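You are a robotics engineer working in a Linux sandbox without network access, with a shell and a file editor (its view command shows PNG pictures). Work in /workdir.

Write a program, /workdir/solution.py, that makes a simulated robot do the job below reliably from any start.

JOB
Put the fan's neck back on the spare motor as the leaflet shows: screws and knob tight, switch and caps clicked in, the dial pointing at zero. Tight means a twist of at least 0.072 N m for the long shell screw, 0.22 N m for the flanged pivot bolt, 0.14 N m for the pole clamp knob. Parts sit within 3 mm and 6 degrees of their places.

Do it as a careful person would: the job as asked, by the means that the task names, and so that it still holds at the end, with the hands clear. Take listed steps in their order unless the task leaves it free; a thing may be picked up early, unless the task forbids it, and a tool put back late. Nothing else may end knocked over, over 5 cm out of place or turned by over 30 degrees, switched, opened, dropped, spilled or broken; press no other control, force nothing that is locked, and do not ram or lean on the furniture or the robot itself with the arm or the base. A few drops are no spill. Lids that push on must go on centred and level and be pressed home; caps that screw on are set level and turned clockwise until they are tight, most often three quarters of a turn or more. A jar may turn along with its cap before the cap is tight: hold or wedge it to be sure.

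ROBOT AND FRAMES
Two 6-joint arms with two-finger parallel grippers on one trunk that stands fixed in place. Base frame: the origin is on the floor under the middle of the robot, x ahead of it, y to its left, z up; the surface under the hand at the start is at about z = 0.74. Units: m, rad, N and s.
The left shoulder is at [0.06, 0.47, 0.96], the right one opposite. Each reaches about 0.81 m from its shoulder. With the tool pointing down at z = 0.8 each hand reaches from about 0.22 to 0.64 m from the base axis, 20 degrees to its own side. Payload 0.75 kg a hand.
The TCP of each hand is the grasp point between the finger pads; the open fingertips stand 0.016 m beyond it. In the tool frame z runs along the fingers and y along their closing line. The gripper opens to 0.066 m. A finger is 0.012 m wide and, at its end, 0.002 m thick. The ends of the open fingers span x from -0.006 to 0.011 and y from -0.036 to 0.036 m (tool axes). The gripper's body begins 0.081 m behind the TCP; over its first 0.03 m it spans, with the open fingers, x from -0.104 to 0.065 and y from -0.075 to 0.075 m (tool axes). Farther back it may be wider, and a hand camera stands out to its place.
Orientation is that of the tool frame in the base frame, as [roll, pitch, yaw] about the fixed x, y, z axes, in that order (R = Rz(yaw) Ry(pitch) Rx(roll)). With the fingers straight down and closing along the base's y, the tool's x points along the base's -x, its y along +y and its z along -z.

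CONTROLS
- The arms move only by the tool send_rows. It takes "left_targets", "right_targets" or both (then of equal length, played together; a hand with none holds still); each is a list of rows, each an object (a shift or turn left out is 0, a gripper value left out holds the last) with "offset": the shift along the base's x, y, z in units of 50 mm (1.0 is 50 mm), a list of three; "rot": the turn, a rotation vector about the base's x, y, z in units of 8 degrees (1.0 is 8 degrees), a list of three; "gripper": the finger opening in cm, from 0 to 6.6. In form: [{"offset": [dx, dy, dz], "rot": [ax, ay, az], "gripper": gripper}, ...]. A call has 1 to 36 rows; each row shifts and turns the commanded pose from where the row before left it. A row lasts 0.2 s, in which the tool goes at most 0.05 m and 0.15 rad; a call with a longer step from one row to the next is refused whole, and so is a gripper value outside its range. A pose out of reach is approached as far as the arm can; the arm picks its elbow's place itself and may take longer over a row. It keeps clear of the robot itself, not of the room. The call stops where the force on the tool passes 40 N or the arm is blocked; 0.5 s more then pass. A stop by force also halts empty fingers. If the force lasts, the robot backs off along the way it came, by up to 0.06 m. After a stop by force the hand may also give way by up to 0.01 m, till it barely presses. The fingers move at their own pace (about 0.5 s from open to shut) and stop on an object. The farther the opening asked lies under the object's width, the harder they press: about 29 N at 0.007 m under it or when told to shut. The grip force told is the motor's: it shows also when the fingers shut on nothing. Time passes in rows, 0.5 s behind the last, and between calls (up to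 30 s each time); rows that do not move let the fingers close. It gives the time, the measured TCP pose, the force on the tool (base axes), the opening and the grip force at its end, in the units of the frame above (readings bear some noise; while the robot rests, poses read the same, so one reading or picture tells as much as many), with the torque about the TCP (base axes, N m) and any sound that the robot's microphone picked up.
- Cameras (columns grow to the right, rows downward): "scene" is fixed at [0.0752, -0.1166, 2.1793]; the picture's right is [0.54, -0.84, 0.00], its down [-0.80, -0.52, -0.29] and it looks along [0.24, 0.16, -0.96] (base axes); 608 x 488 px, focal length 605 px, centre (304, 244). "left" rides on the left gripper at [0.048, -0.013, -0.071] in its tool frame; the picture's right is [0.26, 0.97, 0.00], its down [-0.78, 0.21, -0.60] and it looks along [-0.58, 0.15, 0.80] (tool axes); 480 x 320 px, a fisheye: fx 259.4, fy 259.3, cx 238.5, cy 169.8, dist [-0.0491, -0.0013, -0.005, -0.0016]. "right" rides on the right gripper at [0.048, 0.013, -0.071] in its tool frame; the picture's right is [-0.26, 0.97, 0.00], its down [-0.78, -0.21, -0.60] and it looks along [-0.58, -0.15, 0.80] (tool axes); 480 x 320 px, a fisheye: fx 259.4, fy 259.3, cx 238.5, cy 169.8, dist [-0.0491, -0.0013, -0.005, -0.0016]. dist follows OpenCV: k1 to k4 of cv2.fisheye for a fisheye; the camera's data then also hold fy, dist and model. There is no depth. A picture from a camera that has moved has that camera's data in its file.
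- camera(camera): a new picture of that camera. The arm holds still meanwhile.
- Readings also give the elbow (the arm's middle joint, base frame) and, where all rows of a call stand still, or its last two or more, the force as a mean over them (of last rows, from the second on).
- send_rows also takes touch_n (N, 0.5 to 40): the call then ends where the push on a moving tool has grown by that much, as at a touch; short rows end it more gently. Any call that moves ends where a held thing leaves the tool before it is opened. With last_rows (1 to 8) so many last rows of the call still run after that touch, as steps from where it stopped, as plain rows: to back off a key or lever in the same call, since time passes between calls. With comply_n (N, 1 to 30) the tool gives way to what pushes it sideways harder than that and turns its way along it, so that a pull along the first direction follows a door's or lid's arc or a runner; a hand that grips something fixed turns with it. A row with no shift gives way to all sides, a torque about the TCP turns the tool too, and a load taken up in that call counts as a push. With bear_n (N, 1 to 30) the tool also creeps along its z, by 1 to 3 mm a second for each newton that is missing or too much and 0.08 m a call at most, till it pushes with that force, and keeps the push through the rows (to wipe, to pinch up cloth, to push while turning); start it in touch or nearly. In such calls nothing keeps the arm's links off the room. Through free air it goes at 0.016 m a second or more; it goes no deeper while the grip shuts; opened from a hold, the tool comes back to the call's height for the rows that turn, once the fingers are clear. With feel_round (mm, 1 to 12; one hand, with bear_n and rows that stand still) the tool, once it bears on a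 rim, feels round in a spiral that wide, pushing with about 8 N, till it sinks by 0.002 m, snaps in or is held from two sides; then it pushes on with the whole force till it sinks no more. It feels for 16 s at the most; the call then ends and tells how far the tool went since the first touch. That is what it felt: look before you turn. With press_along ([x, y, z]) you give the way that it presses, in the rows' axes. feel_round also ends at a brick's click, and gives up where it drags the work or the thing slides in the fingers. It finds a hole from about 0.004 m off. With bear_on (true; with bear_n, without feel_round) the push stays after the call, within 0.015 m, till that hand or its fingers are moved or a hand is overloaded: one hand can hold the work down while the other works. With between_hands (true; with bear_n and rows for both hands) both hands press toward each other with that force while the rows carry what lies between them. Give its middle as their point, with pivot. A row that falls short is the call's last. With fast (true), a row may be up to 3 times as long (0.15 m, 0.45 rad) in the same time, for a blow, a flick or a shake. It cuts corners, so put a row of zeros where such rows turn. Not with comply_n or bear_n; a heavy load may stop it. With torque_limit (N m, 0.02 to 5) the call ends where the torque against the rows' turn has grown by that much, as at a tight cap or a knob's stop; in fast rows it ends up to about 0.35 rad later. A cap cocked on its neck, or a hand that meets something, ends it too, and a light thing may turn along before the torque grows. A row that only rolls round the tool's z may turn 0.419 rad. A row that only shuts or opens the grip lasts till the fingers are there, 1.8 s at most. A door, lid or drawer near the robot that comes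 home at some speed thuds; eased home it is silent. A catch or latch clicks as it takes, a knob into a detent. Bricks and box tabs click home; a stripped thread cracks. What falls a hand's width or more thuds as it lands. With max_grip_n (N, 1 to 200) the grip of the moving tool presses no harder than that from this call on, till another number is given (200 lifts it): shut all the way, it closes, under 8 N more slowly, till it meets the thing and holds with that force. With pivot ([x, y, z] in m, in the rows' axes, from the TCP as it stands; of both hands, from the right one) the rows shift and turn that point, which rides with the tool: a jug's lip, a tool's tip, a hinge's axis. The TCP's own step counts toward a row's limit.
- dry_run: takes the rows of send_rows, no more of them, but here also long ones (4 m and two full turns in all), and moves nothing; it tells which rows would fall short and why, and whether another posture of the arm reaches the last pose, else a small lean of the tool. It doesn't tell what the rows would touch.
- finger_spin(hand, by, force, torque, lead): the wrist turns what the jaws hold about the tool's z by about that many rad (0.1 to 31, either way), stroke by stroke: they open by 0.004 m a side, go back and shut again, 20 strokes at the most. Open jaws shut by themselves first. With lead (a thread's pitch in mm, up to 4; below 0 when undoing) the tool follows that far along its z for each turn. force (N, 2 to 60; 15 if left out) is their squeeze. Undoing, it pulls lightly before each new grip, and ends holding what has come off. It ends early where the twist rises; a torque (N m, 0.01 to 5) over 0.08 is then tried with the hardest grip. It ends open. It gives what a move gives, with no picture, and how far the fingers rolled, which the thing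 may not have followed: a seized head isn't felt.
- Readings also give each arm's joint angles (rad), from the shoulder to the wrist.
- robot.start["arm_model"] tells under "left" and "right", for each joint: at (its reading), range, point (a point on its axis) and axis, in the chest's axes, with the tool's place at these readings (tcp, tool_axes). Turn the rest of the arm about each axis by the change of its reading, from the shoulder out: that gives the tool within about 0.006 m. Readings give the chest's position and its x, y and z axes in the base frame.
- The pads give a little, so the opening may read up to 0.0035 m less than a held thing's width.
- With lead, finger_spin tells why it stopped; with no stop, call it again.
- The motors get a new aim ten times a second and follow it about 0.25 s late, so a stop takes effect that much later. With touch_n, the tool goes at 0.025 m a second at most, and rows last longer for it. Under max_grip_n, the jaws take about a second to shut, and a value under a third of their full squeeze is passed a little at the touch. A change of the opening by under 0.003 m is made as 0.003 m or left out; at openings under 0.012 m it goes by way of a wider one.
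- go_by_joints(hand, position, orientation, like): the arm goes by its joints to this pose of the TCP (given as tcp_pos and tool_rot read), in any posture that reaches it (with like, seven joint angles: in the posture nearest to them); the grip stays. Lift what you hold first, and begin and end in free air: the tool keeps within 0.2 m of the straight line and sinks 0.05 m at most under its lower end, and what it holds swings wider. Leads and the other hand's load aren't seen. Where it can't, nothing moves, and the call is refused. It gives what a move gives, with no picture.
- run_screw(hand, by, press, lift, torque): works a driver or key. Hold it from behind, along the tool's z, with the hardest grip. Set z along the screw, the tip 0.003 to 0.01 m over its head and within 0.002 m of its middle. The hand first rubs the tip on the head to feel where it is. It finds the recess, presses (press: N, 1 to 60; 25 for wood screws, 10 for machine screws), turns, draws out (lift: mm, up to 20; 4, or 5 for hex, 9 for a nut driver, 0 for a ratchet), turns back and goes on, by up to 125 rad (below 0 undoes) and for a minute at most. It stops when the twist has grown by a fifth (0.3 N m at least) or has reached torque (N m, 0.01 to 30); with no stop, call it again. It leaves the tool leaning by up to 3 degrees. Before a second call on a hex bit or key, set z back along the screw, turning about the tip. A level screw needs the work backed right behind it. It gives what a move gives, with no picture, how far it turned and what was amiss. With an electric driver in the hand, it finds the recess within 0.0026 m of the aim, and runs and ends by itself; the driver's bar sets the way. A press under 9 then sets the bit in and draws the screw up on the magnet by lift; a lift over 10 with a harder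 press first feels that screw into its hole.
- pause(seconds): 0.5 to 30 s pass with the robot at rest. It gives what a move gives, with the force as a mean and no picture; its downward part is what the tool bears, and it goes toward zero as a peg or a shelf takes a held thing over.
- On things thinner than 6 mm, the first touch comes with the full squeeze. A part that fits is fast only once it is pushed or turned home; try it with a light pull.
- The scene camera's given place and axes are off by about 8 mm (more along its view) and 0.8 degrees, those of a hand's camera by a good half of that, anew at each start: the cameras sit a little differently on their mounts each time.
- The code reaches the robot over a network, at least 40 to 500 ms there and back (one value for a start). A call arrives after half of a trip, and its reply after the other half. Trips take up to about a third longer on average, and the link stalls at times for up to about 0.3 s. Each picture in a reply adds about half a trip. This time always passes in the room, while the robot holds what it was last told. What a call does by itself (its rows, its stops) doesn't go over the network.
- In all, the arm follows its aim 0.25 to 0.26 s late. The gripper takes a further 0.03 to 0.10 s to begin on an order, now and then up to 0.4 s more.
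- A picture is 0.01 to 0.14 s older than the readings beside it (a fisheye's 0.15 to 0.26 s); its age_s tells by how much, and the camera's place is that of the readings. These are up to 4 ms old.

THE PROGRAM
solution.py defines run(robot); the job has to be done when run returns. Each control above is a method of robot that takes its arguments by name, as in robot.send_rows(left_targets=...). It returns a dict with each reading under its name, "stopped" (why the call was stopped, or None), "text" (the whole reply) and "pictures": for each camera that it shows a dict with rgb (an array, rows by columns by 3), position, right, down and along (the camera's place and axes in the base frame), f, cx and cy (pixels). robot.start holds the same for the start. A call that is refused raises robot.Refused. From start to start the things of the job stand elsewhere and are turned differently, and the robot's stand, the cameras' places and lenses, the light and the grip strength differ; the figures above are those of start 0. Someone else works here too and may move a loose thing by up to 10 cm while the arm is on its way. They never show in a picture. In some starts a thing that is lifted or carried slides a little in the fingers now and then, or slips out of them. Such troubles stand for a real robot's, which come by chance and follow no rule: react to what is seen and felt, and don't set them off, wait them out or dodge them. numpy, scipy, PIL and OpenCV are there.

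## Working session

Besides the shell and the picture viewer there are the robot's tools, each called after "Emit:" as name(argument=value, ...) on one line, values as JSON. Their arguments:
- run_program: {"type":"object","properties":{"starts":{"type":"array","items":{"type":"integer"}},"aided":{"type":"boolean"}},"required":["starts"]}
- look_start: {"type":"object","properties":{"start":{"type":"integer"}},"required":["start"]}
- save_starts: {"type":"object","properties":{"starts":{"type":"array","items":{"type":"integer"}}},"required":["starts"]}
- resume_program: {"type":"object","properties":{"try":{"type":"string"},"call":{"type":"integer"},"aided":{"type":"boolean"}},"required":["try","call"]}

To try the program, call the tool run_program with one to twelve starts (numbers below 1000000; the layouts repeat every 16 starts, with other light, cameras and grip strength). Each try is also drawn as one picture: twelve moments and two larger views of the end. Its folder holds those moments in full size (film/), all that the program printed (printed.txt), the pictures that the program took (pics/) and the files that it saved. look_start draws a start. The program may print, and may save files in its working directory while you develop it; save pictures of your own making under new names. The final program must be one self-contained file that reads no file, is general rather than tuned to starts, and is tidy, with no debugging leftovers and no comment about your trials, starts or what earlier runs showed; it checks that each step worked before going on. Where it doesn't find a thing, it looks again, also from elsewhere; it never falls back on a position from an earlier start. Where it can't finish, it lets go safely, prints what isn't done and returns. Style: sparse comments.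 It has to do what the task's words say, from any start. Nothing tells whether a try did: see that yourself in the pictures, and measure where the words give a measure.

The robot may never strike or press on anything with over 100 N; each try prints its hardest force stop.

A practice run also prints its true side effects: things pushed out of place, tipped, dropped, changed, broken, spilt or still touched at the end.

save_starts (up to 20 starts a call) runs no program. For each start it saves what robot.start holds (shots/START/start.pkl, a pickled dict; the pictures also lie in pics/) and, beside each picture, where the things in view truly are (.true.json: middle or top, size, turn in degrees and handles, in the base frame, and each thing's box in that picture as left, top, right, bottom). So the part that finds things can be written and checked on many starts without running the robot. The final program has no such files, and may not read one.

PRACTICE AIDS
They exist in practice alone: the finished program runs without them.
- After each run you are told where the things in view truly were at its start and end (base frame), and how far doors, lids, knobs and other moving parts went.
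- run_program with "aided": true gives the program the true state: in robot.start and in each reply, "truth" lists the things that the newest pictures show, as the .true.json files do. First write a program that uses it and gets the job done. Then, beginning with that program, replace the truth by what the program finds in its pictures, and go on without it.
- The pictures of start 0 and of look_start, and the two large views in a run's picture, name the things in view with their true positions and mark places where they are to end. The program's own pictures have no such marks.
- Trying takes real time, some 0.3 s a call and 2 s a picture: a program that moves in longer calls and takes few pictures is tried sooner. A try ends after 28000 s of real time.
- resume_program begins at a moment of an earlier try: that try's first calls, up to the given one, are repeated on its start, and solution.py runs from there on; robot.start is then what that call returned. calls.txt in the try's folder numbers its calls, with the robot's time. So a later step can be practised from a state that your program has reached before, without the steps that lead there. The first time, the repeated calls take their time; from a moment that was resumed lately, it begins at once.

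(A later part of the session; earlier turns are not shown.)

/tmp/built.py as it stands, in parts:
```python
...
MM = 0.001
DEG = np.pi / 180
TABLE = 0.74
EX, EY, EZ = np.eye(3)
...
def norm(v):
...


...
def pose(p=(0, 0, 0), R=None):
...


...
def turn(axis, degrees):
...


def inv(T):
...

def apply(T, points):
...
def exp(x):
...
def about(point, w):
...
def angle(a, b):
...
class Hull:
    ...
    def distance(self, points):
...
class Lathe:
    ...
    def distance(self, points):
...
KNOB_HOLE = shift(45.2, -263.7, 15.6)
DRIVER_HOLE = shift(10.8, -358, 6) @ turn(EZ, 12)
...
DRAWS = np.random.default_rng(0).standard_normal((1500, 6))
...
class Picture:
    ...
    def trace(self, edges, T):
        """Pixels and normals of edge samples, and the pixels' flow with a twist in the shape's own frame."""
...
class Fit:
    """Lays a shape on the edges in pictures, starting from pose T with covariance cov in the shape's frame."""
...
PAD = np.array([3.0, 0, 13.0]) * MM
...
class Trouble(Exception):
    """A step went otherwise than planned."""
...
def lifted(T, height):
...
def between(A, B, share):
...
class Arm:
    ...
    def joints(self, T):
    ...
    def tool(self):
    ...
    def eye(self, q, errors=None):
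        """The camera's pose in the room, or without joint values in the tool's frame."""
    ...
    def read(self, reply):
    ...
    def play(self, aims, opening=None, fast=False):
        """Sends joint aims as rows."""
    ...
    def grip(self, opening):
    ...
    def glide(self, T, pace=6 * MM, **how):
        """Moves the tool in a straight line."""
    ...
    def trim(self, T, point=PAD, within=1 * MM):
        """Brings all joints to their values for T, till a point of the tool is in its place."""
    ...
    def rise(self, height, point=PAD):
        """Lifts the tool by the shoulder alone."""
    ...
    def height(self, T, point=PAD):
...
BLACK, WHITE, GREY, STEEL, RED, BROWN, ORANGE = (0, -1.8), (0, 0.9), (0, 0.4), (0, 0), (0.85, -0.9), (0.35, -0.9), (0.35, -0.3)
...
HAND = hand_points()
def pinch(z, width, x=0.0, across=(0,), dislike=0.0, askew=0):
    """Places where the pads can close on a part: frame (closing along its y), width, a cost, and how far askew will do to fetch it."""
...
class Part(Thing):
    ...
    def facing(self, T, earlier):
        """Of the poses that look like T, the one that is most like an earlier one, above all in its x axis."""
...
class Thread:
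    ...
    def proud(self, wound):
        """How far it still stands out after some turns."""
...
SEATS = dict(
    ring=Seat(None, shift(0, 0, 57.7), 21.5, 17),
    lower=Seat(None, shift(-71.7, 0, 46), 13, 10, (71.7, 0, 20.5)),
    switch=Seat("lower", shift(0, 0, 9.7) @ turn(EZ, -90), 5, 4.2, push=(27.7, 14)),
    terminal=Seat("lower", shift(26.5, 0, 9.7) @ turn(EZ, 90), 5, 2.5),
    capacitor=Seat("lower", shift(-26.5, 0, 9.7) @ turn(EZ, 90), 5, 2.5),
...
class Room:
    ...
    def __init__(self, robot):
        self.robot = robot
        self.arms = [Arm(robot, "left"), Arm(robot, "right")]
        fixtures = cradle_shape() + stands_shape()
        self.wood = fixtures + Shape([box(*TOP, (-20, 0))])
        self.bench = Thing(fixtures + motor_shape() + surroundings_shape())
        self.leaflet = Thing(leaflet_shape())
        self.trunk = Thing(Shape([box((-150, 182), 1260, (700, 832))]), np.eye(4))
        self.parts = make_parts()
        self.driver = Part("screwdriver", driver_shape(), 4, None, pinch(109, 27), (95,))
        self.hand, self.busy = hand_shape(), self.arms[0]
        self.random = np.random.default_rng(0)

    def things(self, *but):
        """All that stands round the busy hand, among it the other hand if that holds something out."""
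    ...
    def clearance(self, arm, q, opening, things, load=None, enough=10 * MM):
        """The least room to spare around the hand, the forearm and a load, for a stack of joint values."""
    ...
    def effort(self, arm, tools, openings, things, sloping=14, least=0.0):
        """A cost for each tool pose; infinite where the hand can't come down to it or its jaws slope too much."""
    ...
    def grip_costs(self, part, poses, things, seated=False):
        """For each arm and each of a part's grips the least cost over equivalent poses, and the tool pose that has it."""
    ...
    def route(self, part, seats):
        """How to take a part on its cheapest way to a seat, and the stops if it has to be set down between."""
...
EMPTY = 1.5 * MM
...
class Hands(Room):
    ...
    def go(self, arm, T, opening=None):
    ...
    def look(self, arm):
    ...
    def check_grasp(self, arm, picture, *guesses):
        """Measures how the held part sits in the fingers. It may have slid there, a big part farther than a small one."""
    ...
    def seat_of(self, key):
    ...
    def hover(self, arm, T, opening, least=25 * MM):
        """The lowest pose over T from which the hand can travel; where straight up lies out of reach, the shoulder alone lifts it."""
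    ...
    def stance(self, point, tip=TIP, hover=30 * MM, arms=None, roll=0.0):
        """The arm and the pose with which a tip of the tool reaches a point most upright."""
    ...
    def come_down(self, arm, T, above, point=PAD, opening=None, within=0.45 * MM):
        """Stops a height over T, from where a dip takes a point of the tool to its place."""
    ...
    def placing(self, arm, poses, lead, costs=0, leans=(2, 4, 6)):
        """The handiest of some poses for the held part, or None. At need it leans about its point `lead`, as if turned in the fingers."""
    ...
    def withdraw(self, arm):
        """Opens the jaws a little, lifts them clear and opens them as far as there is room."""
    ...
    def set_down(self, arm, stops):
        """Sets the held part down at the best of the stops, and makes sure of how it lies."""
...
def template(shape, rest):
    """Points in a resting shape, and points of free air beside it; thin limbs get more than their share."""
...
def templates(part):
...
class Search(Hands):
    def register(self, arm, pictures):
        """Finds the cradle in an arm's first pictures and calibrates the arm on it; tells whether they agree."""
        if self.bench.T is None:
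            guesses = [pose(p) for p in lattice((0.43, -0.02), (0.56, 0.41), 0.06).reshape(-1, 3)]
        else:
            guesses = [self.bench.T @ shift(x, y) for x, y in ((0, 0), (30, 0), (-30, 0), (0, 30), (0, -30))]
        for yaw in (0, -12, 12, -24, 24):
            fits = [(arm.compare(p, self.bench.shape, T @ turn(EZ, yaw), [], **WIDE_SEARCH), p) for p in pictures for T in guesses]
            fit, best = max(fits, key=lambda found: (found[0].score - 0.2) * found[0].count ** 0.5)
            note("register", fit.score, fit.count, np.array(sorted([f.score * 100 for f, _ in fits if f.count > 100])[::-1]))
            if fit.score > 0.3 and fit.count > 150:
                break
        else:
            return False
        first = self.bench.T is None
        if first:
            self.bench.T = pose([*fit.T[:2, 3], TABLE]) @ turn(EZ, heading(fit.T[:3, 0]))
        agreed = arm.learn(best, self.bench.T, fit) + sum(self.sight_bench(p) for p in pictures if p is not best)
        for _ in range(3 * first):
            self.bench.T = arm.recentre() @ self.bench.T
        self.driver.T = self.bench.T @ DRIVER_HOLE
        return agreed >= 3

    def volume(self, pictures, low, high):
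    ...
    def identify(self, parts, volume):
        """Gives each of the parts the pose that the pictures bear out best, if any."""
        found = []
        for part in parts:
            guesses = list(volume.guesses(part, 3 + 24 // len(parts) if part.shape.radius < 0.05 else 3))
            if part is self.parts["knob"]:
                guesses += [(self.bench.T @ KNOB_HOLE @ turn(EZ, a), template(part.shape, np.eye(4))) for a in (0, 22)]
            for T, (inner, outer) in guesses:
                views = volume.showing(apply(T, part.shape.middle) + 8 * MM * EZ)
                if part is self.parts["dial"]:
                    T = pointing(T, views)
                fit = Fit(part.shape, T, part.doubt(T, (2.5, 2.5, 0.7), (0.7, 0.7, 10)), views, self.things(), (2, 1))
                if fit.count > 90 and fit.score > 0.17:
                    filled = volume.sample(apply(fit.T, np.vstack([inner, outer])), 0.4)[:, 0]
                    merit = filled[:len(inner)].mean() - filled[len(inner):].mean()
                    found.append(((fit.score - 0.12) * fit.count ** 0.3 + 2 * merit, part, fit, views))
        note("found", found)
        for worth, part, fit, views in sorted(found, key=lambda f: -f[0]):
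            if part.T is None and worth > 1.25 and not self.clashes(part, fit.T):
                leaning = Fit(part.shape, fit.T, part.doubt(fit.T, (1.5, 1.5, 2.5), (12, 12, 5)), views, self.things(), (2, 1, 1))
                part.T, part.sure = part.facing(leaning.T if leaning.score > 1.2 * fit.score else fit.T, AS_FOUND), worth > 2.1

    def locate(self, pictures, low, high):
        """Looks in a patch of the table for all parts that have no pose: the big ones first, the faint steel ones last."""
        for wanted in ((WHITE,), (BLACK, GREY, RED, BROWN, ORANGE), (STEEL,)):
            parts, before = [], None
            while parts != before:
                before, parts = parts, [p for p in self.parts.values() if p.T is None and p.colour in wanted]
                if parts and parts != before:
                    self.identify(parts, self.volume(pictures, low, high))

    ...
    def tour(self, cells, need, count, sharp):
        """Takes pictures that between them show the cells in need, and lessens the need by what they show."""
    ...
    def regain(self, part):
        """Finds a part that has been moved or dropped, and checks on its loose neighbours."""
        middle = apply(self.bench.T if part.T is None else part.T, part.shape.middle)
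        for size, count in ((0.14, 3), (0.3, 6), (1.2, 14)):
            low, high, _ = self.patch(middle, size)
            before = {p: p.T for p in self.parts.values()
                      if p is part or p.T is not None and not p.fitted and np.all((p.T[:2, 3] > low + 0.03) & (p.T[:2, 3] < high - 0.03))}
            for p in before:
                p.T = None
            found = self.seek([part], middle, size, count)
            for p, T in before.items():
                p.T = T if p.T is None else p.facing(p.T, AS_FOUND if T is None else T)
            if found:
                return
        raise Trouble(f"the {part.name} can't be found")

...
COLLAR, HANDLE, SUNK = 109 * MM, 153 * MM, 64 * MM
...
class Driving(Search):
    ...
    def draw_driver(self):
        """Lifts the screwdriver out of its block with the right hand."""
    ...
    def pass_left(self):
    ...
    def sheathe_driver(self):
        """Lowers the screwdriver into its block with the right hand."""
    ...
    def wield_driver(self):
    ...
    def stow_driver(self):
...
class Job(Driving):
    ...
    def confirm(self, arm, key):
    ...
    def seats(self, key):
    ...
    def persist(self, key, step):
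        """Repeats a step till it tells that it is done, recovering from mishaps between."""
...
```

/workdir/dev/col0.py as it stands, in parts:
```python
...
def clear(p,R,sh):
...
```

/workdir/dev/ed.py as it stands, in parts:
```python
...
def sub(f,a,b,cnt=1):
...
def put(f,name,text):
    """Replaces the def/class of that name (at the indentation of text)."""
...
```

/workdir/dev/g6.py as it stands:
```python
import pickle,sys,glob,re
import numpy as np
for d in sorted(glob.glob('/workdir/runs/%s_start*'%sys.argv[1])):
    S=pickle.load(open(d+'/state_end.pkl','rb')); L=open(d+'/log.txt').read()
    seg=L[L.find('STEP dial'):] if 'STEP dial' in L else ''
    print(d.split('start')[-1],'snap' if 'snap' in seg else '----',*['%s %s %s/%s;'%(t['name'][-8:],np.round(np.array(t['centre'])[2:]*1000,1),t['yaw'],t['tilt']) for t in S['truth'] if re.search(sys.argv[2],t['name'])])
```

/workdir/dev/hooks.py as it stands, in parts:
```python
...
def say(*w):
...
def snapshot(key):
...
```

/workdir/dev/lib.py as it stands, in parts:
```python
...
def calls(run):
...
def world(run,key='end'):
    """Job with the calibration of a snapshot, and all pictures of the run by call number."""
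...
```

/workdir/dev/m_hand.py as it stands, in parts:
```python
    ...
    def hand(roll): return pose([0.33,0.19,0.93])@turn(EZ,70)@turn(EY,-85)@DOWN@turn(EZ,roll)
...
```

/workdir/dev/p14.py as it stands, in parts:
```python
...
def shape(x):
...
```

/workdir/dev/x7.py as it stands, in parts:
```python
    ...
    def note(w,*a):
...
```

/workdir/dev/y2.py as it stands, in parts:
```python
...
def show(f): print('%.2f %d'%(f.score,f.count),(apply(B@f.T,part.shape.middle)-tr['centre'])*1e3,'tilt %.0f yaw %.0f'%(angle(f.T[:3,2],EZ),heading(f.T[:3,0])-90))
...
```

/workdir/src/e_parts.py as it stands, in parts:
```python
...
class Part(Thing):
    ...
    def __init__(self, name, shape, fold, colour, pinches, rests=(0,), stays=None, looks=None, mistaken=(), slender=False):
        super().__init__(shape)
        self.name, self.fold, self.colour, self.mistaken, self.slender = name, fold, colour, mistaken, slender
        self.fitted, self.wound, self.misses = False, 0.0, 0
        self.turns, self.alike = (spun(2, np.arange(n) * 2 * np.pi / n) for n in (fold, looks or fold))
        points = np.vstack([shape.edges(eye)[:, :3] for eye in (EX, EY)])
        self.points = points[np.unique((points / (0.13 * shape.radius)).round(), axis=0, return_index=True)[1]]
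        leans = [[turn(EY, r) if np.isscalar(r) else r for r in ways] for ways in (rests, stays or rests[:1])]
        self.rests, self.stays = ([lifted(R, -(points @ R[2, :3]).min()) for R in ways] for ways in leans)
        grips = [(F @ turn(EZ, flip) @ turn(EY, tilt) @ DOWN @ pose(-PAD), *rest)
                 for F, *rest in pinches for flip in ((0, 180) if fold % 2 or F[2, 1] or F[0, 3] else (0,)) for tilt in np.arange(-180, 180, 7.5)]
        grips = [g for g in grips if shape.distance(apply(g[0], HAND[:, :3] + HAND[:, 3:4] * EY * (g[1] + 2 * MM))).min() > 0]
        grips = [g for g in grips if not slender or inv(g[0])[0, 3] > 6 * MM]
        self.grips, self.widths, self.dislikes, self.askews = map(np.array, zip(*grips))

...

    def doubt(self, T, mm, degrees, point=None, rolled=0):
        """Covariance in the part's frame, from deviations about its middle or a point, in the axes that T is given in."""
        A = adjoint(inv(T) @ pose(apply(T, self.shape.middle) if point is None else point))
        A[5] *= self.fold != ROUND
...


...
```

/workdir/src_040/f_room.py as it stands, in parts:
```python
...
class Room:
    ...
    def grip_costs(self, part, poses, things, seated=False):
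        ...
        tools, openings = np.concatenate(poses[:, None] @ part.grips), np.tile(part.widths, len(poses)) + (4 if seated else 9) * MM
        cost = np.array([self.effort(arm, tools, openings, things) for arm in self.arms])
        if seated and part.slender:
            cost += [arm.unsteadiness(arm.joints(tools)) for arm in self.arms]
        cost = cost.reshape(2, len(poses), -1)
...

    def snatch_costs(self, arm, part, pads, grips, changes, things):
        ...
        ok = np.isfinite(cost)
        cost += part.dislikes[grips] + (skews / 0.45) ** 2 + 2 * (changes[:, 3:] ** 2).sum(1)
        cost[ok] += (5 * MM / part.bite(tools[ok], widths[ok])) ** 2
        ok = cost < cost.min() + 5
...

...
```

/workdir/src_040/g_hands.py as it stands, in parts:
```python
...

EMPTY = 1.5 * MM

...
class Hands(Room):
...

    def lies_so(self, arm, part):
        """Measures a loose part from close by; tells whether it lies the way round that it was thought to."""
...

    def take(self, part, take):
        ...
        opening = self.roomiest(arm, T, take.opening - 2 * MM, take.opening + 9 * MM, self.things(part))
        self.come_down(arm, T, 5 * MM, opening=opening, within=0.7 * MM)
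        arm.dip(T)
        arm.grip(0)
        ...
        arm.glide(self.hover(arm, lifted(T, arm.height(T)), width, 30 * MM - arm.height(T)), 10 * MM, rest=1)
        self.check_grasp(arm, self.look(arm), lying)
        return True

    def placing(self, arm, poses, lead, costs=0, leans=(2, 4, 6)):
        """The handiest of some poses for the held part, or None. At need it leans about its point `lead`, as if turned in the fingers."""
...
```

```bash
cd /workdir; cat src/i_driver.py; python dev/g6.py 040 driver; python dev/g6.py 038 driver
```

```text
# ---------------------------------------------------------------- the screwdriver

COLLAR, HANDLE, SUNK = 109 * MM, 153 * MM, 64 * MM
# The bit's thin end doesn't show in pictures; it lies that far from where it seems, in the left hand's axes.
BIT = np.array([1.7, -0.4, 0]) * MM
# How far the hand rolls to either side, bare and with the screwdriver; its own friction shows as a twist of up to IDLE_TWIST.
SWING, BIT_SWING, IDLE_TWIST = 2.65, 1.7, 0.1


class Driving(Search):
    """The right hand fetches the screwdriver by its collar; the left one, which reaches the neck, takes it from behind."""

    meeting = collar_grip = None

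    def first_free(self, arm, tools, moves, things, enough=15 * MM):
        """The first of some tool poses that leaves the hand room, also after each of some moves, or else the roomiest."""
        spare = np.full(len(tools), enough)
        for poses in (tools, *(move(tools) for move in moves)):
            q = arm.joints(poses)
            ok = arm.allows(q) & (arm.stretch(q) < REACH - 12 * MM) & (np.abs(q[:, 5]) < 2.8) & (q[:, 4] > 0.5) & (spare > 0)
            spare[~ok] = -1
            if ok.any():
                spare[ok] = np.minimum(spare[ok], self.clearance(arm, q[ok], 50 * MM, things, arm.load, enough))
        if spare.max() < 0:
            raise Trouble("there is no room to handle the screwdriver")
        return tools[spare.argmax()]

    def clasp(self, arm, T, back, point):
        """Takes the screwdriver at T, coming along the fingers."""
        driver, height = self.driver, apply(inv(self.driver.T) @ T, point)[2]
        self.go(arm, T @ pose(-back * EZ), WIDEST)
        if self.refine(driver, [self.look(arm)], (2, 2, 1), (1.5, 1.5, 5), (3, 2, 1)).score < 0.25:
            raise Trouble("the screwdriver isn't where it was")
        T = pose(apply(driver.T, height * EZ) - apply(T, point)) @ T
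        arm.glide(T, 12 * MM, opening=46 * MM)
        arm.trim(T, point)
        arm.grip(0)
        note("gripped", arm, T, point)
        if arm.width < 15 * MM:
            raise Trouble("the screwdriver isn't in the fingers")
        grasp = inv(arm.tool) @ driver.T
        arm.held, arm.grasp = driver, pose(-apply(grasp, height * EZ) * EY) @ grasp

    def unclasp(self, arm, back):
        arm.grip(46 * MM)
        self.driver.T, arm.held = arm.tool @ arm.grasp, None
        poses = np.array([arm.tool @ pose(-share * back * EZ) for share in (1, 0.85, 0.7, 0.55)])
        arm.glide(poses[arm.allows(arm.joints(poses)).argmax()], 12 * MM)

    def hold_out(self, arm, T):
        self.go(arm, T)
        self.check_grasp(arm, self.look(arm))
        self.driver.T, self.busy = arm.tool @ arm.grasp, self.arms[arm is self.arms[0]]

    def draw_driver(self):
        """Lifts the screwdriver out of its block with the right hand."""
        arm = self.busy = self.arms[1]
        collar = pose(apply(self.driver.T, COLLAR * EZ))
        tools = np.array([collar @ turn(EZ, yaw) @ turn(EY, -tilt) @ turn(EX, 180) @ pose(-PAD)
                          for tilt in (70, 64, 58) for yaw in (98, 90, 82, 10, 0)])
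        T = self.first_free(arm, tools, (lambda T: lifted(T, 90 * MM), lambda T: T @ shift(z=-55)), self.things(self.driver), enough=8 * MM)
        self.clasp(arm, T, 55 * MM, PAD)
        T, self.collar_grip = arm.tool, inv(arm.grasp)
        arm.draw_out(SUNK - 10 * MM, 6 * MM)
        arm.glide(lifted(T, 90 * MM), free=False)
        self.check_grasp(arm, self.look(arm))

    def pass_left(self):
        left, right = self.arms
        held = pose(R=right.tool[:3, :3]) @ pose(-right.grasp[:3, 3])
        tools = np.array([pose([x, y, TABLE + z]) @ turn(EZ, yaw - heading(held[:3, 2])) @ held for z in (0.07, 0.09)
                          for x, y in ((0.28, 0.03), (0.24, 0.02), (0.3, 0.08), (0.22, -0.01)) for yaw in (125, 115, 135)])
        self.hold_out(right, self.first_free(right, tools, (lambda T: T @ shift(z=-55),), self.things()))
        self.meeting = self.driver.T
        tools = self.driver.T @ self.driver.turns @ pose(HANDLE * EZ) @ DOWN
        self.clasp(left, self.first_free(left, tools, (lambda T: T @ shift(z=-85),), self.things(self.driver)), 85 * MM, TIP)
        self.unclasp(right, 55 * MM)
        self.check_grasp(left, self.look(left))

    def pass_right(self):
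        left, right = self.arms
        tools = np.array([shift(-d / 3, d) @ self.meeting @ inv(left.grasp) for d in (0, 25, 50, 75, 100)])
        self.hold_out(left, self.first_free(left, tools, (lambda T: T @ shift(z=-70),), self.things()))
        self.clasp(right, self.driver.T @ self.collar_grip, 55 * MM, PAD)
        self.unclasp(left, 85 * MM)
        self.check_grasp(right, self.look(right))

    def sheathe_driver(self):
        """Lowers the screwdriver into its block with the right hand."""
        arm, home = self.arms[1], self.bench.T @ DRIVER_HOLE
        self.go(arm, lifted(home @ inv(arm.grasp), 88 * MM))
        for misses in range(12):
            self.check_grasp(arm, self.look(arm))
            T, tip = pose(1.5 * peck(misses)) @ home @ inv(arm.grasp), arm.grasp[:3, 3]
            arm.glide(lifted(T, SUNK + 3 * MM), 3 * MM)
            arm.trim(lifted(T, SUNK + 3 * MM), tip)
            note("gripped", arm, T, tip)
            self.sink(arm, arm.height(T, tip) - 2 * MM, tip, 7 * MM)
            note("inserted", arm, T, tip)
            if arm.height(T, tip) < SUNK - 20 * MM:
                self.unclasp(arm, 55 * MM)
                self.driver.T = home
                return
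            arm.glide(lifted(T, SUNK + 12 * MM))
        raise Trouble("the screwdriver doesn't go into its block")

    def wield_driver(self):
        left, right = self.arms
        if left.held is None:
            if right.held is None:
                self.draw_driver()
            self.pass_left()
        return left

    def stow_driver(self):
        left, right = self.arms
        if left.held is not None:
            self.pass_right()
        if right.held is not None:
            self.sheathe_driver()
            if self.refine(self.driver, [self.look(right)], (2, 2, 1), (1.5, 1.5, 5), (3, 2, 1)).score < 0.25:
                raise Trouble("the screwdriver doesn't stand in its block")
        return True

    def wind(self, arm, point, end, torque, astray=lambda: False):
        """Rolls the hand on in small steps; tells whether it bore a torque with some to spare before the roll's end."""
        twists, goal = [0], 1.4 * torque + IDLE_TWIST
        while arm.q[5] < end - 0.25 * (twists[-1] < 0.7 * goal) and min(twists[-2:]) < goal and not astray():
            arm.roll(np.clip(0.3 * (goal + IDLE_TWIST / 2 - max(twists[-2:])) / goal, 0.03, 0.3) if twists[-1] < goal else 0.01, point)
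            twists.append(arm.twist())
        note("stroke", arm, point, np.array(twists) * 100, [arm.torque[2] * 100])
        return min(twists[-2:]) >= goal and not astray()

    def aim_bit(self, arm, key, aside):
        """Looks at the bit and the screw; returns the bit's place on the tool and the pose in which it meets the head."""
        part, pictures = self.parts[key], self.check_seat(arm, key)
        proud, tip = SEATS[key].thread.proud(part.wound), arm.grasp[:3, 3] + BIT
        part.T = lifted(self.seat_of(key), proud)
        if not SEATS[key].base:
            self.refine(part, pictures, (1, 1, 0.3), 0.1)
        return tip, self.bit_stance(arm, key, tip, aside)

    def bit_stance(self, arm, key, tip, aside=0):
        return self.stance(apply(self.parts[key].T, EZ * SEATS[key].thread.head) + aside, tip, 14 * MM, [arm], -BIT_SWING)[1]

    def press_and_turn(self, arm, key, aside):
        """One stroke of the screwdriver; tells whether the bit sat in the recess and whether the screw is tight."""
        def astray():
            off = apply(arm.tool, tip) - apply(T, tip)
            return norm(off[:2]) > 4 * MM or off[2] < -4.5 * MM or off[2] > -0.4 * MM and arm.q[5] > begun + 1.3

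        self.go(arm, lifted(self.bit_stance(arm, key, arm.grasp[:3, 3] + BIT), 12 * MM))
        for _ in range(2):
            tip, T = self.aim_bit(arm, key, aside)
            self.come_down(arm, T, 3.5 * MM, tip, within=0.5 * MM)
            arm.nudge(np.zeros(6), relax=True)
        arm.dip(lifted(T, -5.5 * MM), tip, 2)
        note("stroke", arm, tip, tip * 1e3)
        begun = arm.q[5]
        tight = self.wind(arm, tip, BIT_SWING + 0.3, SEATS[key].thread.torque, astray)
        engaged = not astray()
        self.parts[key].wound += engaged * (arm.q[5] - begun - 0.4) / (2 * np.pi)
        note("shot", arm, self.parts[key])
        self.draw_bit(arm, tip)
        return engaged, tight

    def drive(self, key):
        """Tightens a screw with the screwdriver, which is taken afresh once it has turned askew in the fingers."""
        part, thread, misses = self.parts[key], SEATS[key].thread, 0
        part.T = lifted(self.seat_of(key), thread.proud(part.wound))
        for _ in range(14 + int(2 * max(thread.turns - part.wound, 0))):
            arm = self.wield_driver()
            if angle(arm.grasp[:3, 2], -EZ) > 7:
                self.pass_right()
                self.pass_left()
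            engaged, tight = self.press_and_turn(arm, key, 1.3 * peck(misses))
            misses += not engaged
            if tight:
                self.check_seat(arm, key)
                return True
        raise Trouble(f"the {part.name} doesn't get tight")

    def draw_bit(self, arm, tip):
        """Under a twist the bit wedges in the recess and lifts the work, so it is unwound and wiggled on its way out."""
        arm.roll(-0.05 - max(arm.twist(), 0) / ROLL_STIFFNESS, tip)
        arm.nudge(np.zeros(6), relax=True)
        arm.rise(3 * MM, tip)
        note("shot", arm, self.driver)
        for by in (0.05, -0.05):
            arm.roll(by, tip)
        arm.rise(10 * MM, tip)

    def pinch_head(self, arm, T, thread, proud):
        """Shuts the fingertips on a fastener's head. They stand on its flange if it has one, which gives them the most of a low head."""
        T = lifted(T, proud if thread.flanged else proud / 2)
        if arm.height(T, TIP) > 9 * MM or angle(arm.tool[:3, 2], T[:3, 2]) > 3:
            self.come_down(arm, T, (1 + 3 * thread.flanged) * MM, TIP, thread.opening, 1.5 * MM)
        if thread.flanged:
            arm.settle(T, TIP, 1.1 * MM)
            arm.dip(lifted(T, -2 * MM), TIP, 2)
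        else:
            arm.settle(T, TIP, 1.1 * MM, 0.6 * MM + 0.1 * proud)
            arm.nudge(np.zeros(6), relax=True)
        arm.grip(0)
        note("stroke", arm, TIP)
        return arm.width > EMPTY

    def unhook(self, arm, T, thread):
        """Stirs a screw that has caught on the rim of its thread, till it sinks out of the fingers' reach."""
        for tries in range(10):
            if not self.pinch_head(arm, pose(peck(2 * tries) / 2 + EZ * (thread.proud(0) + 4 * MM)) @ T, thread, 0):
                break
            with contextlib.suppress(Trouble):
                arm.roll(SWING)
            arm.grip(thread.opening)
            arm.roll(arm.joints(T)[5] - arm.q[5])
        arm.grip(thread.opening)

    def turn_head(self, arm, part, thread):
        """One stroke of the fingers, which may slip off; tells whether a screw is about snug, or a knob tight."""
        begun, left, tight = arm.q[5], 2 * np.pi * (thread.turns - 0.2 - part.wound), False
        with contextlib.suppress(Trouble):
            if thread.head or left > 2 * SWING:
                arm.roll(np.clip(left, 0.1, 2 * SWING))
            else:
                tight = self.wind(arm, TIP, SWING + 0.1, 1.15 * thread.torque)
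        part.wound += (arm.q[5] - begun) / (2 * np.pi)
        return part.wound > thread.turns - 0.4 if thread.head else tight

    def twirl(self, key):
        """Runs a fastener in with the fingers. What they leave of a screw's turns falls to the screwdriver."""
        part, thread, empty = self.parts[key], SEATS[key].thread, 0
        note("snapshot", "turn_" + key)
        arm, T = self.stance(apply(self.seat_of(key), EZ * thread.level), hover=22 * MM, roll=-SWING)
        self.go(arm, lifted(T, 22 * MM), thread.opening)
        self.check_seat(arm, key)
        part.T = self.seat_of(key)
        T = pose(apply(part.T, EZ * thread.level) - apply(T, TIP)) @ T
        if part.slender:
            self.unhook(arm, T, thread)
        for strokes_left in range(19, -1, -1):
            felt = self.pinch_head(arm, lifted(T, -empty * MM), thread, thread.proud(part.wound))
            empty = 0 if felt else empty + 1
            done = felt and self.turn_head(arm, part, thread)
            if done or empty > 3 or not strokes_left:
                break
            arm.grip(thread.opening)
            if thread.flanged:
                arm.rise(4 * MM, TIP)
            if felt:
                arm.roll(arm.joints(T)[5] - arm.q[5])
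        arm.nudge(np.zeros(6), relax=True)
        self.withdraw(arm)
        if not (part.wound or thread.flanged and self.seated(arm, key)):
            part.T, part.fitted = None, False
            raise Trouble(f"the {part.name} isn't in its hole")
        if not (done or thread.head):
            raise Trouble(f"the {part.name} doesn't get tight")
        return True
160 snap ewdriver [848.] 82.0/86;
161 snap ewdriver [848.] 56.0/88;
162 snap ewdriver [848.] 119.0/87;
163 snap ewdriver [848.] 96.0/86;
164 snap ewdriver [848.] 78.0/85;
166 snap ewdriver [848.] 93.0/85;
167 snap ewdriver [848.] 87.0/85;
168 snap ewdriver [848.] 74.0/86;
169 snap ewdriver [848.] 68.0/87;
172 ---- ewdriver [848.] 98.0/86;
173 snap ewdriver [848.] 121.0/88;
213 ---- ewdriver [848.] 83.0/86;
128 ---- ewdriver [848.] 83.0/86;
129 snap ewdriver [848.] 84.0/85;
131 ---- ewdriver [848.] 83.0/86;
133 ---- ewdriver [848.] 109.0/85;
135 ---- ewdriver [848.] 83.0/86;
136 ---- ewdriver [848.] 88.0/86;
138 snap ewdriver [848.] 109.0/86;
139 snap ewdriver [848.] 110.0/86;
140 ---- ewdriver [848.] 83.0/86;
141 snap ewdriver [848.] 104.0/86;
142 snap ewdriver [848.] 91.0/85;
143 snap ewdriver [848.] 100.0/86;
```

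```bash
cd /workdir; grep -h "stroke" runs/03[5-9]_start*/log.txt runs/040*/log.txt | grep -o " w -\?[0-9.]*" | awk '$2<3{print $2}' | sort -n | uniq -c | tr '\n' ';'; echo; grep -B6 "gripped.* w 0\.[1-9]" runs/03[4-9]_start*/log.txt runs/040*/log.txt | grep -o "start[0-9]*.*\(route [a-z]* [a-z]*\|refine [a-z]* [a-z]*\)" | sed 's/.log.txt-[0-9]* [0-9]*s//' | uniq; cat dev/ed.py; cat dev/m_job.py
```

```text
     75 0.0;
start98 refine washer n
start98 route pivot bolt
start98 refine pivot bolt
start98 route pivot bolt
start98 refine pivot bolt
start118 refine washer n
start118 route pivot bolt
start118 refine pivot bolt
start163 refine washer n
start163 route pivot bolt
start163 refine pivot bolt
start166 refine washer n
start166 route pivot bolt
start166 refine pivot bolt
start213 refine tilt ring
start213 route pivot bolt
start213 refine pivot bolt
import re
def sub(f,a,b,cnt=1):
    f='/workdir/'+(f if '/' in f else __import__('glob').glob('/workdir/src/'+f+'_*')[0][9:]); s=open(f).read(); assert a in s,('missing',a[:60]); open(f,'w').write(s.replace(a,b) if cnt==0 else s.replace(a,b,cnt))
def put(f,name,text):
    """Replaces the def/class of that name (at the indentation of text)."""
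    f='/workdir/'+(f if '/' in f else __import__('glob').glob('/workdir/src/'+f+'_*')[0][9:]); s=open(f).read()
    m=re.search(r'^( *)(def|class) %s\b.*\n(?:(?:\1 .*)?\n)*'%name,s,re.M); assert m,name
    old=m.group(0); tail=old[len(old.rstrip('\n')):]
    open(f,'w').write(s[:m.start()]+(text.strip('\n')+tail if text.strip() else '')+s[m.end():])
def main(job):
    if not CFG.get('state'):
        job.survey()
        for k,p in job.parts.items(): say('seen',k,p.sure,'MISSING' if p.T is None else off_truth(p,p.T))
    if CFG.get('first'): exec(CFG['first'],globals(),dict(job=job))
    for key in CFG.get('steps',list(SEATS)):
        snapshot(key)
        try:
            if key in CFG.get('exp',()):
                if not job.parts[key].fitted: job.persist(key,job.advance)
                snapshot('turn_'+key); globals()['exp_'+key](job)
            else: job.fit_part(key)
        except Exception as e:
            say('FAILED',key,e if isinstance(e,Trouble) else traceback.format_exc()); print('FAILED',key,str(e)[:80])
            if any(a.held is job.driver for a in job.arms): break
            try: job.withdraw(job.busy)
            except Exception as e: say('no withdraw',e)
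            if key in('lower','upper'): break
        if SPY.truth: say('RESULT',key,off_truth(job.parts[key],job.seat_of(key)))
    job.clear_hands()
def exp_screw2(job):
    if job.arms[0].held is None:
        for k in('screw1','screw2'): job.persist(k,job.twirl); snapshot('twirled')
        job.wield_driver(); snapshot('wield')
    for k in('screw1','screw2'): job.persist(k,job.drive)
    snapshot('stow'); job.stow_driver()
```

```bash
cd /workdir; cp -r src src_040b; grep -n "DRIVER_HOLE\|KNOB_HOLE\|SCREW_HOLES =" src/b_shapes.py; grep -n "def driver_shape" -A8 src/b_shapes.py; cd dev; cat > /tmp/e1.py <<'EOF'
from ed import *
sub('g','EMPTY = 1.5 * MM','EMPTY = 0.2 * MM')
sub('e','''        self.fitted, self.wound, self.misses = False, 0.0, 0
''','''        self.fitted, self.wound, self.misses, self.fumbles = False, 0.0, 0, []
''')
sub('e','''    def doubt(self, T, mm, degrees, point=None, rolled=0):''','''    def misgivings(self, tools):
        """A cost for tool poses like those with which taking it has failed."""
        return sum(3 * np.exp(-(((tools - T)[:, :3] / [0.5, 0.5, 0.5, 10 * MM]) ** 2).sum((1, 2))) for T in self.fumbles)

    def doubt(self, T, mm, degrees, point=None, rolled=0):''')
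sub('f','''        cost = np.array([self.effort(arm, tools, openings, things) for arm in self.arms])
''','''        cost = np.array([self.effort(arm, tools, openings, things) for arm in self.arms]) + part.misgivings(tools)
''')
sub('f','''        cost += part.dislikes[grips] + (skews / 0.45) ** 2''','''        cost += part.dislikes[grips] + part.misgivings(tools) + (skews / 0.45) ** 2''')
sub('g','''        self.come_down(arm, T, 5 * MM, opening=opening, within=0.7 * MM)
''','''        part.fumbles.append(T)
        self.edge_in(arm, T, opening, self.things(part))
        self.come_down(arm, T, 5 * MM, opening=opening, within=0.7 * MM)
''')
sub('g','''        self.check_grasp(arm, self.look(arm), lying)
        return True
''','''        self.check_grasp(arm, self.look(arm), lying)
        part.fumbles.clear()
        return True
''')
sub('g','''    def lies_so(self, arm, part):''','''    def edge_in(self, arm, T, opening, things):
        """Where the way down to T is narrow, goes most of it in small, exact steps."""
        way = np.array([between(arm.tool, T, share) for share in np.linspace(0, 1, 4 + int(arm.height(T) / (6 * MM)))])[1:-2]
        narrow = self.clearance(arm, arm.joints(way), opening, things) < 2 * MM
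        for step in way[max(narrow.argmax() - 1, 0):] if narrow.any() else ():
            arm.glide(step, 12 * MM, opening=opening)
            arm.trim(step)
            note("gripped", arm, step, PAD)
            if arm.height(step) > 4 * MM:
                raise Trouble("something is in the hand's way")

    def lies_so(self, arm, part):''')
put('j','seated','''
    def astray(self, part, T, pictures, guesses):
        """The best fit of a part that may be off a pose; the more guesses, the farther off it is sought."""
        middle, size = apply(T, part.shape.middle), part.shape.radius / 12
        starts = [T, *(pose(size * (d[:3] * [1, 1, 0.5] + EZ)) @ about(middle, d[3:] * 10 * DEG) @ T for d in DRAWS[1:guesses])]
        fits = [Fit(part.shape, start, part.doubt(start, 3, 6), pictures, self.things(part), (3, 2, 1)) for start in starts]
        return max(fits, key=lambda fit: fit.score * fit.count ** 0.3)

    def seated(self, arm, key):
        """Looks whether a part sits in its place, in doubt from other sides too; if not, its pose is what the pictures show."""
        part, seat, pictures = self.parts[key], SEATS[key], [self.look(arm)]
        T = lifted(part.T, seat.thread.proud(part.wound) if seat.thread else 0)
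        for again, least in ((True, 0.3), (False, 0.2)):
            home = Fit(part.shape, T, part.doubt(T, (0.6, 0.6, 0.6 + 2 * bool(seat.thread)), 1), pictures, self.things(part), (3, 2, 1))
            astray = self.astray(part, T, pictures, 1 if again or seat.thread else 24)
            note("refine", part, pictures, home)
            note("refine", part, pictures, astray)
            near = norm(apply(astray.T - T, part.shape.middle)) < 2.5 * MM and angle(astray.T[:3, 2], T[:3, 2]) < 5
            good = home.score > max(least, 0.75 * astray.score) or near and astray.score > least
            if good or not again:
                part.T = home.T if good else astray.T
                return good
            top = np.r_[apply(T, part.shape.middle)[:2], apply(T, part.points)[:, 2].max() + 15 * MM]
            pictures += self.tour(top[None], np.ones(1), 2, 0.12)
''')
EOF
PYTHONPATH=.:$PYTHONPATH python /tmp/e1.py
```

```text
7:SCREW_HOLES = dict(screw1=shift(45.2, -172, 4), screw2=shift(45.2, -200, 4))
8:KNOB_HOLE = shift(45.2, -263.7, 15.6)
9:DRIVER_HOLE = shift(10.8, -358, 6) @ turn(EZ, 12)
76:def driver_shape():
77-    handle = [(0, 99.5), (4.6, 99.6), (8, 100.5), (10.6, 102.5), (12.6, 105.5), (13.1, 110.5), (12.2, 116.5), (12, 122.5), (13.2, 130.4),
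78-              (15, 140.2), (15.8, 150), (16.1, 165), (16.1, 194), (14.4, 199), (10.7, 202), (3.8, 204), (0, 204.1)]
79-    return Shape([Lathe([(0, 0), (0.8, 0), (3, 5), (3, 100), (0, 100)]), Squarish(handle, 2.7, (126, 188.3))])
80-
81-
82-def hand_shape():
83-    """A hand that holds the screwdriver."""
84-    fingers = [Hull(s.corners / MM + [0, 14 * side, 0], False) for side in (1, -1) for s in finger_shape(side, 1.5).solids]
```

```bash
cd /workdir/dev; cat > /tmp/e2.py <<'EOF'
from ed import *
sub('j','''                part.T = home.T if good else astray.T
''','''                part.T = home.T if good else astray.T
                part.sure = astray.score > 0.35 and (part.shape.radius > 28 * MM or not part.fumbles)
''')
put('j','recover','''
    def free_hand(self, arm, seats):
        """Sets down what a hand still holds after a mishap; tells whether there was anything."""
        if arm.held is not None:
            arm.grip(0)
            if arm.width > EMPTY:
                arm.glide(self.hover(arm, arm.tool, arm.width, 10 * MM))
                self.check_grasp(arm, self.look(arm))
                self.set_down(arm, self.stops(arm.held, seats, self.things()))
                return True
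        self.withdraw(arm)
        return False

    def retrieve_driver(self):
        """Finds the dropped screwdriver and stands it in its block again."""
        driver, homes = self.driver, self.bench.T @ DRIVER_HOLE @ self.driver.turns
        for arm in self.arms:
            if arm.held is not None or arm is self.busy:
                self.free_hand(arm, homes)
        self.regain(driver)
        for _ in range(5):
            if angle(driver.T[:3, 2], EZ) < 15:
                self.dropped = False
                return
            take, stops = self.route(driver, homes)
            note("route", driver, take, stops)
            if np.isfinite(take.cost) and self.take(driver, take):
                goal = None if stops else self.placing(take.arm, homes, EZ * COLLAR)
                if goal is None:
                    self.set_down(take.arm, stops or self.stops(driver, homes, self.things()))
                else:
                    self.sheathe_driver(take.arm, driver.facing(homes[0], goal))
        raise Trouble("the screwdriver has dropped")

    def recover(self, key):
        """Frees the hands after a mishap, and finds the part again."""
        part, arm = self.parts[key], self.busy
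        holders = [arm for arm in self.arms if arm.held is self.driver]
        self.dropped |= bool(holders) and all(arm.width < EMPTY for arm in holders)
        if self.dropped:
            return self.retrieve_driver()
        if holders:
            if holders == [arm]:
                arm.rise(12 * MM)
            return
        if self.free_hand(arm, self.seats(key)) or part.fitted:
            return
        part.sure, seat = False, self.seat_of(key)
        if part.T is not None and norm(apply(part.T - seat, part.shape.middle)[:2]) < max(8 * MM, part.shape.radius / 3):
            part.T = max(seat @ part.turns, key=lambda T: np.trace(inv(T) @ part.T))
            self.confirm(arm, key)
        if not (part.fitted or part.sure):
            self.regain(part)
''')
sub('i','''    meeting = collar_grip = None
''','''    meeting, collar_grip, dropped = None, None, False
''')
sub('i','''    def sheathe_driver(self):
        """Lowers the screwdriver into its block with the right hand."""
        arm, home = self.arms[1], self.bench.T @ DRIVER_HOLE
''','''    def sheathe_driver(self, arm, home):
        """Lowers the screwdriver, held by its collar, into its block."""
''')
sub('i','''                self.driver.T = home
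                return
''','''                self.driver.T = self.bench.T @ DRIVER_HOLE
                return
''')
sub('i','''            self.sheathe_driver()
''','''            self.sheathe_driver(right, self.bench.T @ DRIVER_HOLE)
''')
sub('f','''4, None, pinch(109, 27), (95,))''','''4, BLACK, pinch(109, 27), (95,))''')
sub('h','''[p for p in self.parts.values() if p.T is None and p.colour in wanted]''','''[p for p in (*self.parts.values(), self.driver) if p.T is None and p.colour in wanted]''')
sub('h','''            if part is self.parts["knob"]:
                guesses += [(self.bench.T @ KNOB_HOLE @ turn(EZ, a), template(part.shape, np.eye(4))) for a in (0, 22)]
''','''            for thing, hole in ((self.parts["knob"], KNOB_HOLE), (self.driver, DRIVER_HOLE)):
                if part is thing:
                    guesses += [(self.bench.T @ hole @ turn(EZ, a), template(part.shape, np.eye(4))) for a in (0, 22)]
''')
sub('h','''            before = {p: p.T for p in self.parts.values()
''','''            before = {p: p.T for p in (part, *self.parts.values())
''')
EOF
PYTHONPATH=.:$PYTHONPATH python /tmp/e2.py; export OMP_NUM_THREADS=1 OPENBLAS_NUM_THREADS=1; cat > y5.py <<'EOF'
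from lib import *
job,P=world('040_start172','screw1')
L=calls('040_start172')
for a in job.arms: a.read(L[0][3])
d=job.driver; print(len(d.grips),d.shape.radius,d.rests[0], apply(d.rests[0],d.points)[:,2].min())
homes=job.bench.T@DRIVER_HOLE@d.turns
c,_=job.grip_costs(d,homes,job.things(d),True); print(np.sort(c[1])[:6],np.sort(c[0])[:3])
t=time.time(); print([len(p) for p in templates(d)[0][1]],time.time()-t)
for x,y,yaw in((.3,0,0),(.3,0,90),(.3,-.2,200),(.42,-.1,-90),(.3,.35,120),(.3,.1,-30)):
    d.T=pose([x,y,TABLE])@turn(EZ,yaw)@templates(d)[0][0]; t=time.time()
    take,stops=job.route(d,homes); print(x,y,yaw,'%.1f'%take.cost,take.arm and take.arm.side,stops is not None and stops[2].min(),'%.1fs'%(time.time()-t))
# upper askew
part=job.parts['upper']; f=job.astray(part,job.seat_of('upper'),[P[445]],24); print(f.score,f.count); part.T=f.T; part.fitted=False; d.T=homes[0]
take,stops=job.route(part,job.seats('upper')); print(take.cost,take.arm.side,stops is not None,angle(take.tool[:3,2],-EZ),take.tool[2,1]/DEG)
EOF
python y5.py
```

```text
47 0.10455918180628615 [[-0.09  0.    1.    0.  ]
 [ 0.    1.    0.    0.  ]
 [-1.    0.   -0.09  0.03]
 [ 0.    0.    0.    1.  ]] 0.00043494833606792793
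[0.06 0.08 0.16 0.22 0.31 0.51] [inf inf inf]
[418, 418] 0.015485763549804688
0.3 0 0 1.9 right False 0.4s
0.3 0 90 0.0 right 5.529919905868923 0.4s
0.3 -0.2 200 1.6 right False 0.5s
0.42 -0.1 -90 1.8 right False 0.4s
0.3 0.35 120 0.3 left 5.529919905868923 0.8s
0.3 0.1 -30 0.3 left 5.529919905868923 0.9s
0.6118870700757528 485
0.395990201262383 left False 10.536705709073946 3.015944108762908
```

```bash
cd /workdir/dev; export OMP_NUM_THREADS=1 OPENBLAS_NUM_THREADS=1; cat > y6.py <<'EOF'
from lib import *
job,P=world('040_start172','screw1')
for p in (*job.parts.values(),job.driver):
    ok=[(p.shape.distance(apply(g,HAND[:,:3]+HAND[:,3:4]*EY*(w+2*MM)))-HAND[:,4]*(HAND[:,3]==0)).min()>0 for g,w in zip(p.grips,p.widths)]
    print(p.name,len(ok),sum(ok))
d=job.driver
print(sorted(set(round(angle(g[:3,2],-EZ)) for g,o in zip(d.grips,ok) if o)))
EOF
python y6.py
```

```text
tilt ring 96 96
lower shell 68 67
switch 384 384
terminal block 96 96
capacitor 96 96
pole sleeve 276 276
upper shell 20 20
left shell screw 111 111
right shell screw 111 111
washer 144 144
pivot bolt 116 116
cord bush 48 48
pivot cap 48 48
clamp knob 240 240
dial 592 592
screwdriver 47 37
[23, 30, 38, 45, 53, 60, 68, 75, 83, 90, 97, 105, 112, 120, 127, 135, 142, 150, 157]
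```

```bash
cd /workdir/dev; export OMP_NUM_THREADS=1 OPENBLAS_NUM_THREADS=1; cat > /tmp/e3.py <<'EOF'
from ed import *
sub('e','''        grips = [g for g in grips if shape.distance(apply(g[0], HAND[:, :3] + HAND[:, 3:4] * EY * (g[1] + 2 * MM))).min() > 0]
''','''        body = HAND[:, 4] * (HAND[:, 3] == 0)
        grips = [g for g in grips if (shape.distance(apply(g[0], HAND[:, :3] + HAND[:, 3:4] * EY * (g[1] + 2 * MM))) > body).all()]
''')
EOF
PYTHONPATH=.:$PYTHONPATH python /tmp/e3.py; cat >> m_job.py <<'EOF'
def exp_drop(job,where):
    state=dict(first=True)
    def step(key):
        if state.pop('first',None):
            job.draw_driver(); arm=job.arms[1]
            if where=='carry': job.go(arm,pose(job.bench.T[:3,3]*[0,1,0]+[0.36,-0.2,TABLE+0.09]-(arm.tool@arm.grasp)[:3,3])@arm.tool)
            if where in('meet','cradle'): job.pass_left(); arm=job.arms[0]
            if where=='cradle': job.go(arm,job.stance(apply(job.bench.T,[-0.08,-0.07,0.13]),arm.grasp[:3,3],0.014,[arm])[1])
            snapshot('drop'); arm.grip(0.06); arm.play([arm.aim]*5); arm.grip(0); job.busy=arm
            raise Trouble('dropped on purpose')
        say('RETRIEVED'); job.wield_driver(); return job.stow_driver()
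    try: job.persist('bolt',step)
    except Trouble as e: say('FAILED',e)
EOF
cat smoke.py | head -40; (timeout 500 python smoke.py 2>&1 | tail -5)
```

```text
import lib,traceback
from lib import *
job,P=world('034_start78','screw2'); d=[r for n,name,k,r in calls('034_start69') if name=='camera'][-1]['pictures']['left']; N=[0]
class R(Stub):
    def camera(s,camera): return {'pictures':{camera:d}}
    def send_rows(s,**k):
        for side in('left','right'):
            for r in k.get(side+'_targets',[]):
                if 'gripper' in r: job.arms[side=='right'].width=max(r['gripper']/100,W[0])
    def go_by_joints(s,**k): pass
W=[.008]
def mv(a,aim,reply,mend=True): a.aim=aim; a.q=aim-(a.aim_for(aim,a.way)-aim); a.force=np.zeros(3); N[0]+=1
Arm.moved=mv; job.robot=R(job.robot.start)
for a in job.arms: a.robot=job.robot; a.q=job.parked(a); a.aim=a.q; a.held=None
class F: score=.5; count=100
job.refine=lambda *a,**k:F; job.check_grasp=lambda *a:None; job.sight_bench=lambda p:None
job.seated=lambda *a:True
for w,f in ((.008,lambda:job.mount('screw2')),(.008,lambda:job.twirl('screw2')),(.027,lambda:job.drive('screw2')),(.027,job.stow_driver),(.02,lambda:job.mount('washer')),(.02,lambda:job.drive('bolt')),(.02,job.clear_hands),(.03,lambda:job.twirl('knob'))):
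    W[0]=w; n=N[0]
    try: print(f(),N[0]-n)
    except Trouble as e: print('Trouble',e,N[0]-n)
True 25
False 21
Trouble the pivot bolt doesn't get tight 509
None 27
Trouble the clamp knob doesn't get tight 365
```

```bash
cd /workdir/dev; python mk.py m_job.py "dict(limit=7000, calls=800, by={s: dict(steps=[], first='exp_drop(job,%r)'%w) for s,w in ((177,'draw'),(178,'meet'),(179,'carry'),(180,'cradle'))})"; cd ..; python -c "import ast;ast.parse(open('solution.py').read())"; rm -rf src_041; cp -r src src_041; du -sh runs; df -h /workdir | tail -1
```

```text
5.0G	runs
/dev/vda        252G  6.8G   75G   9% /
```

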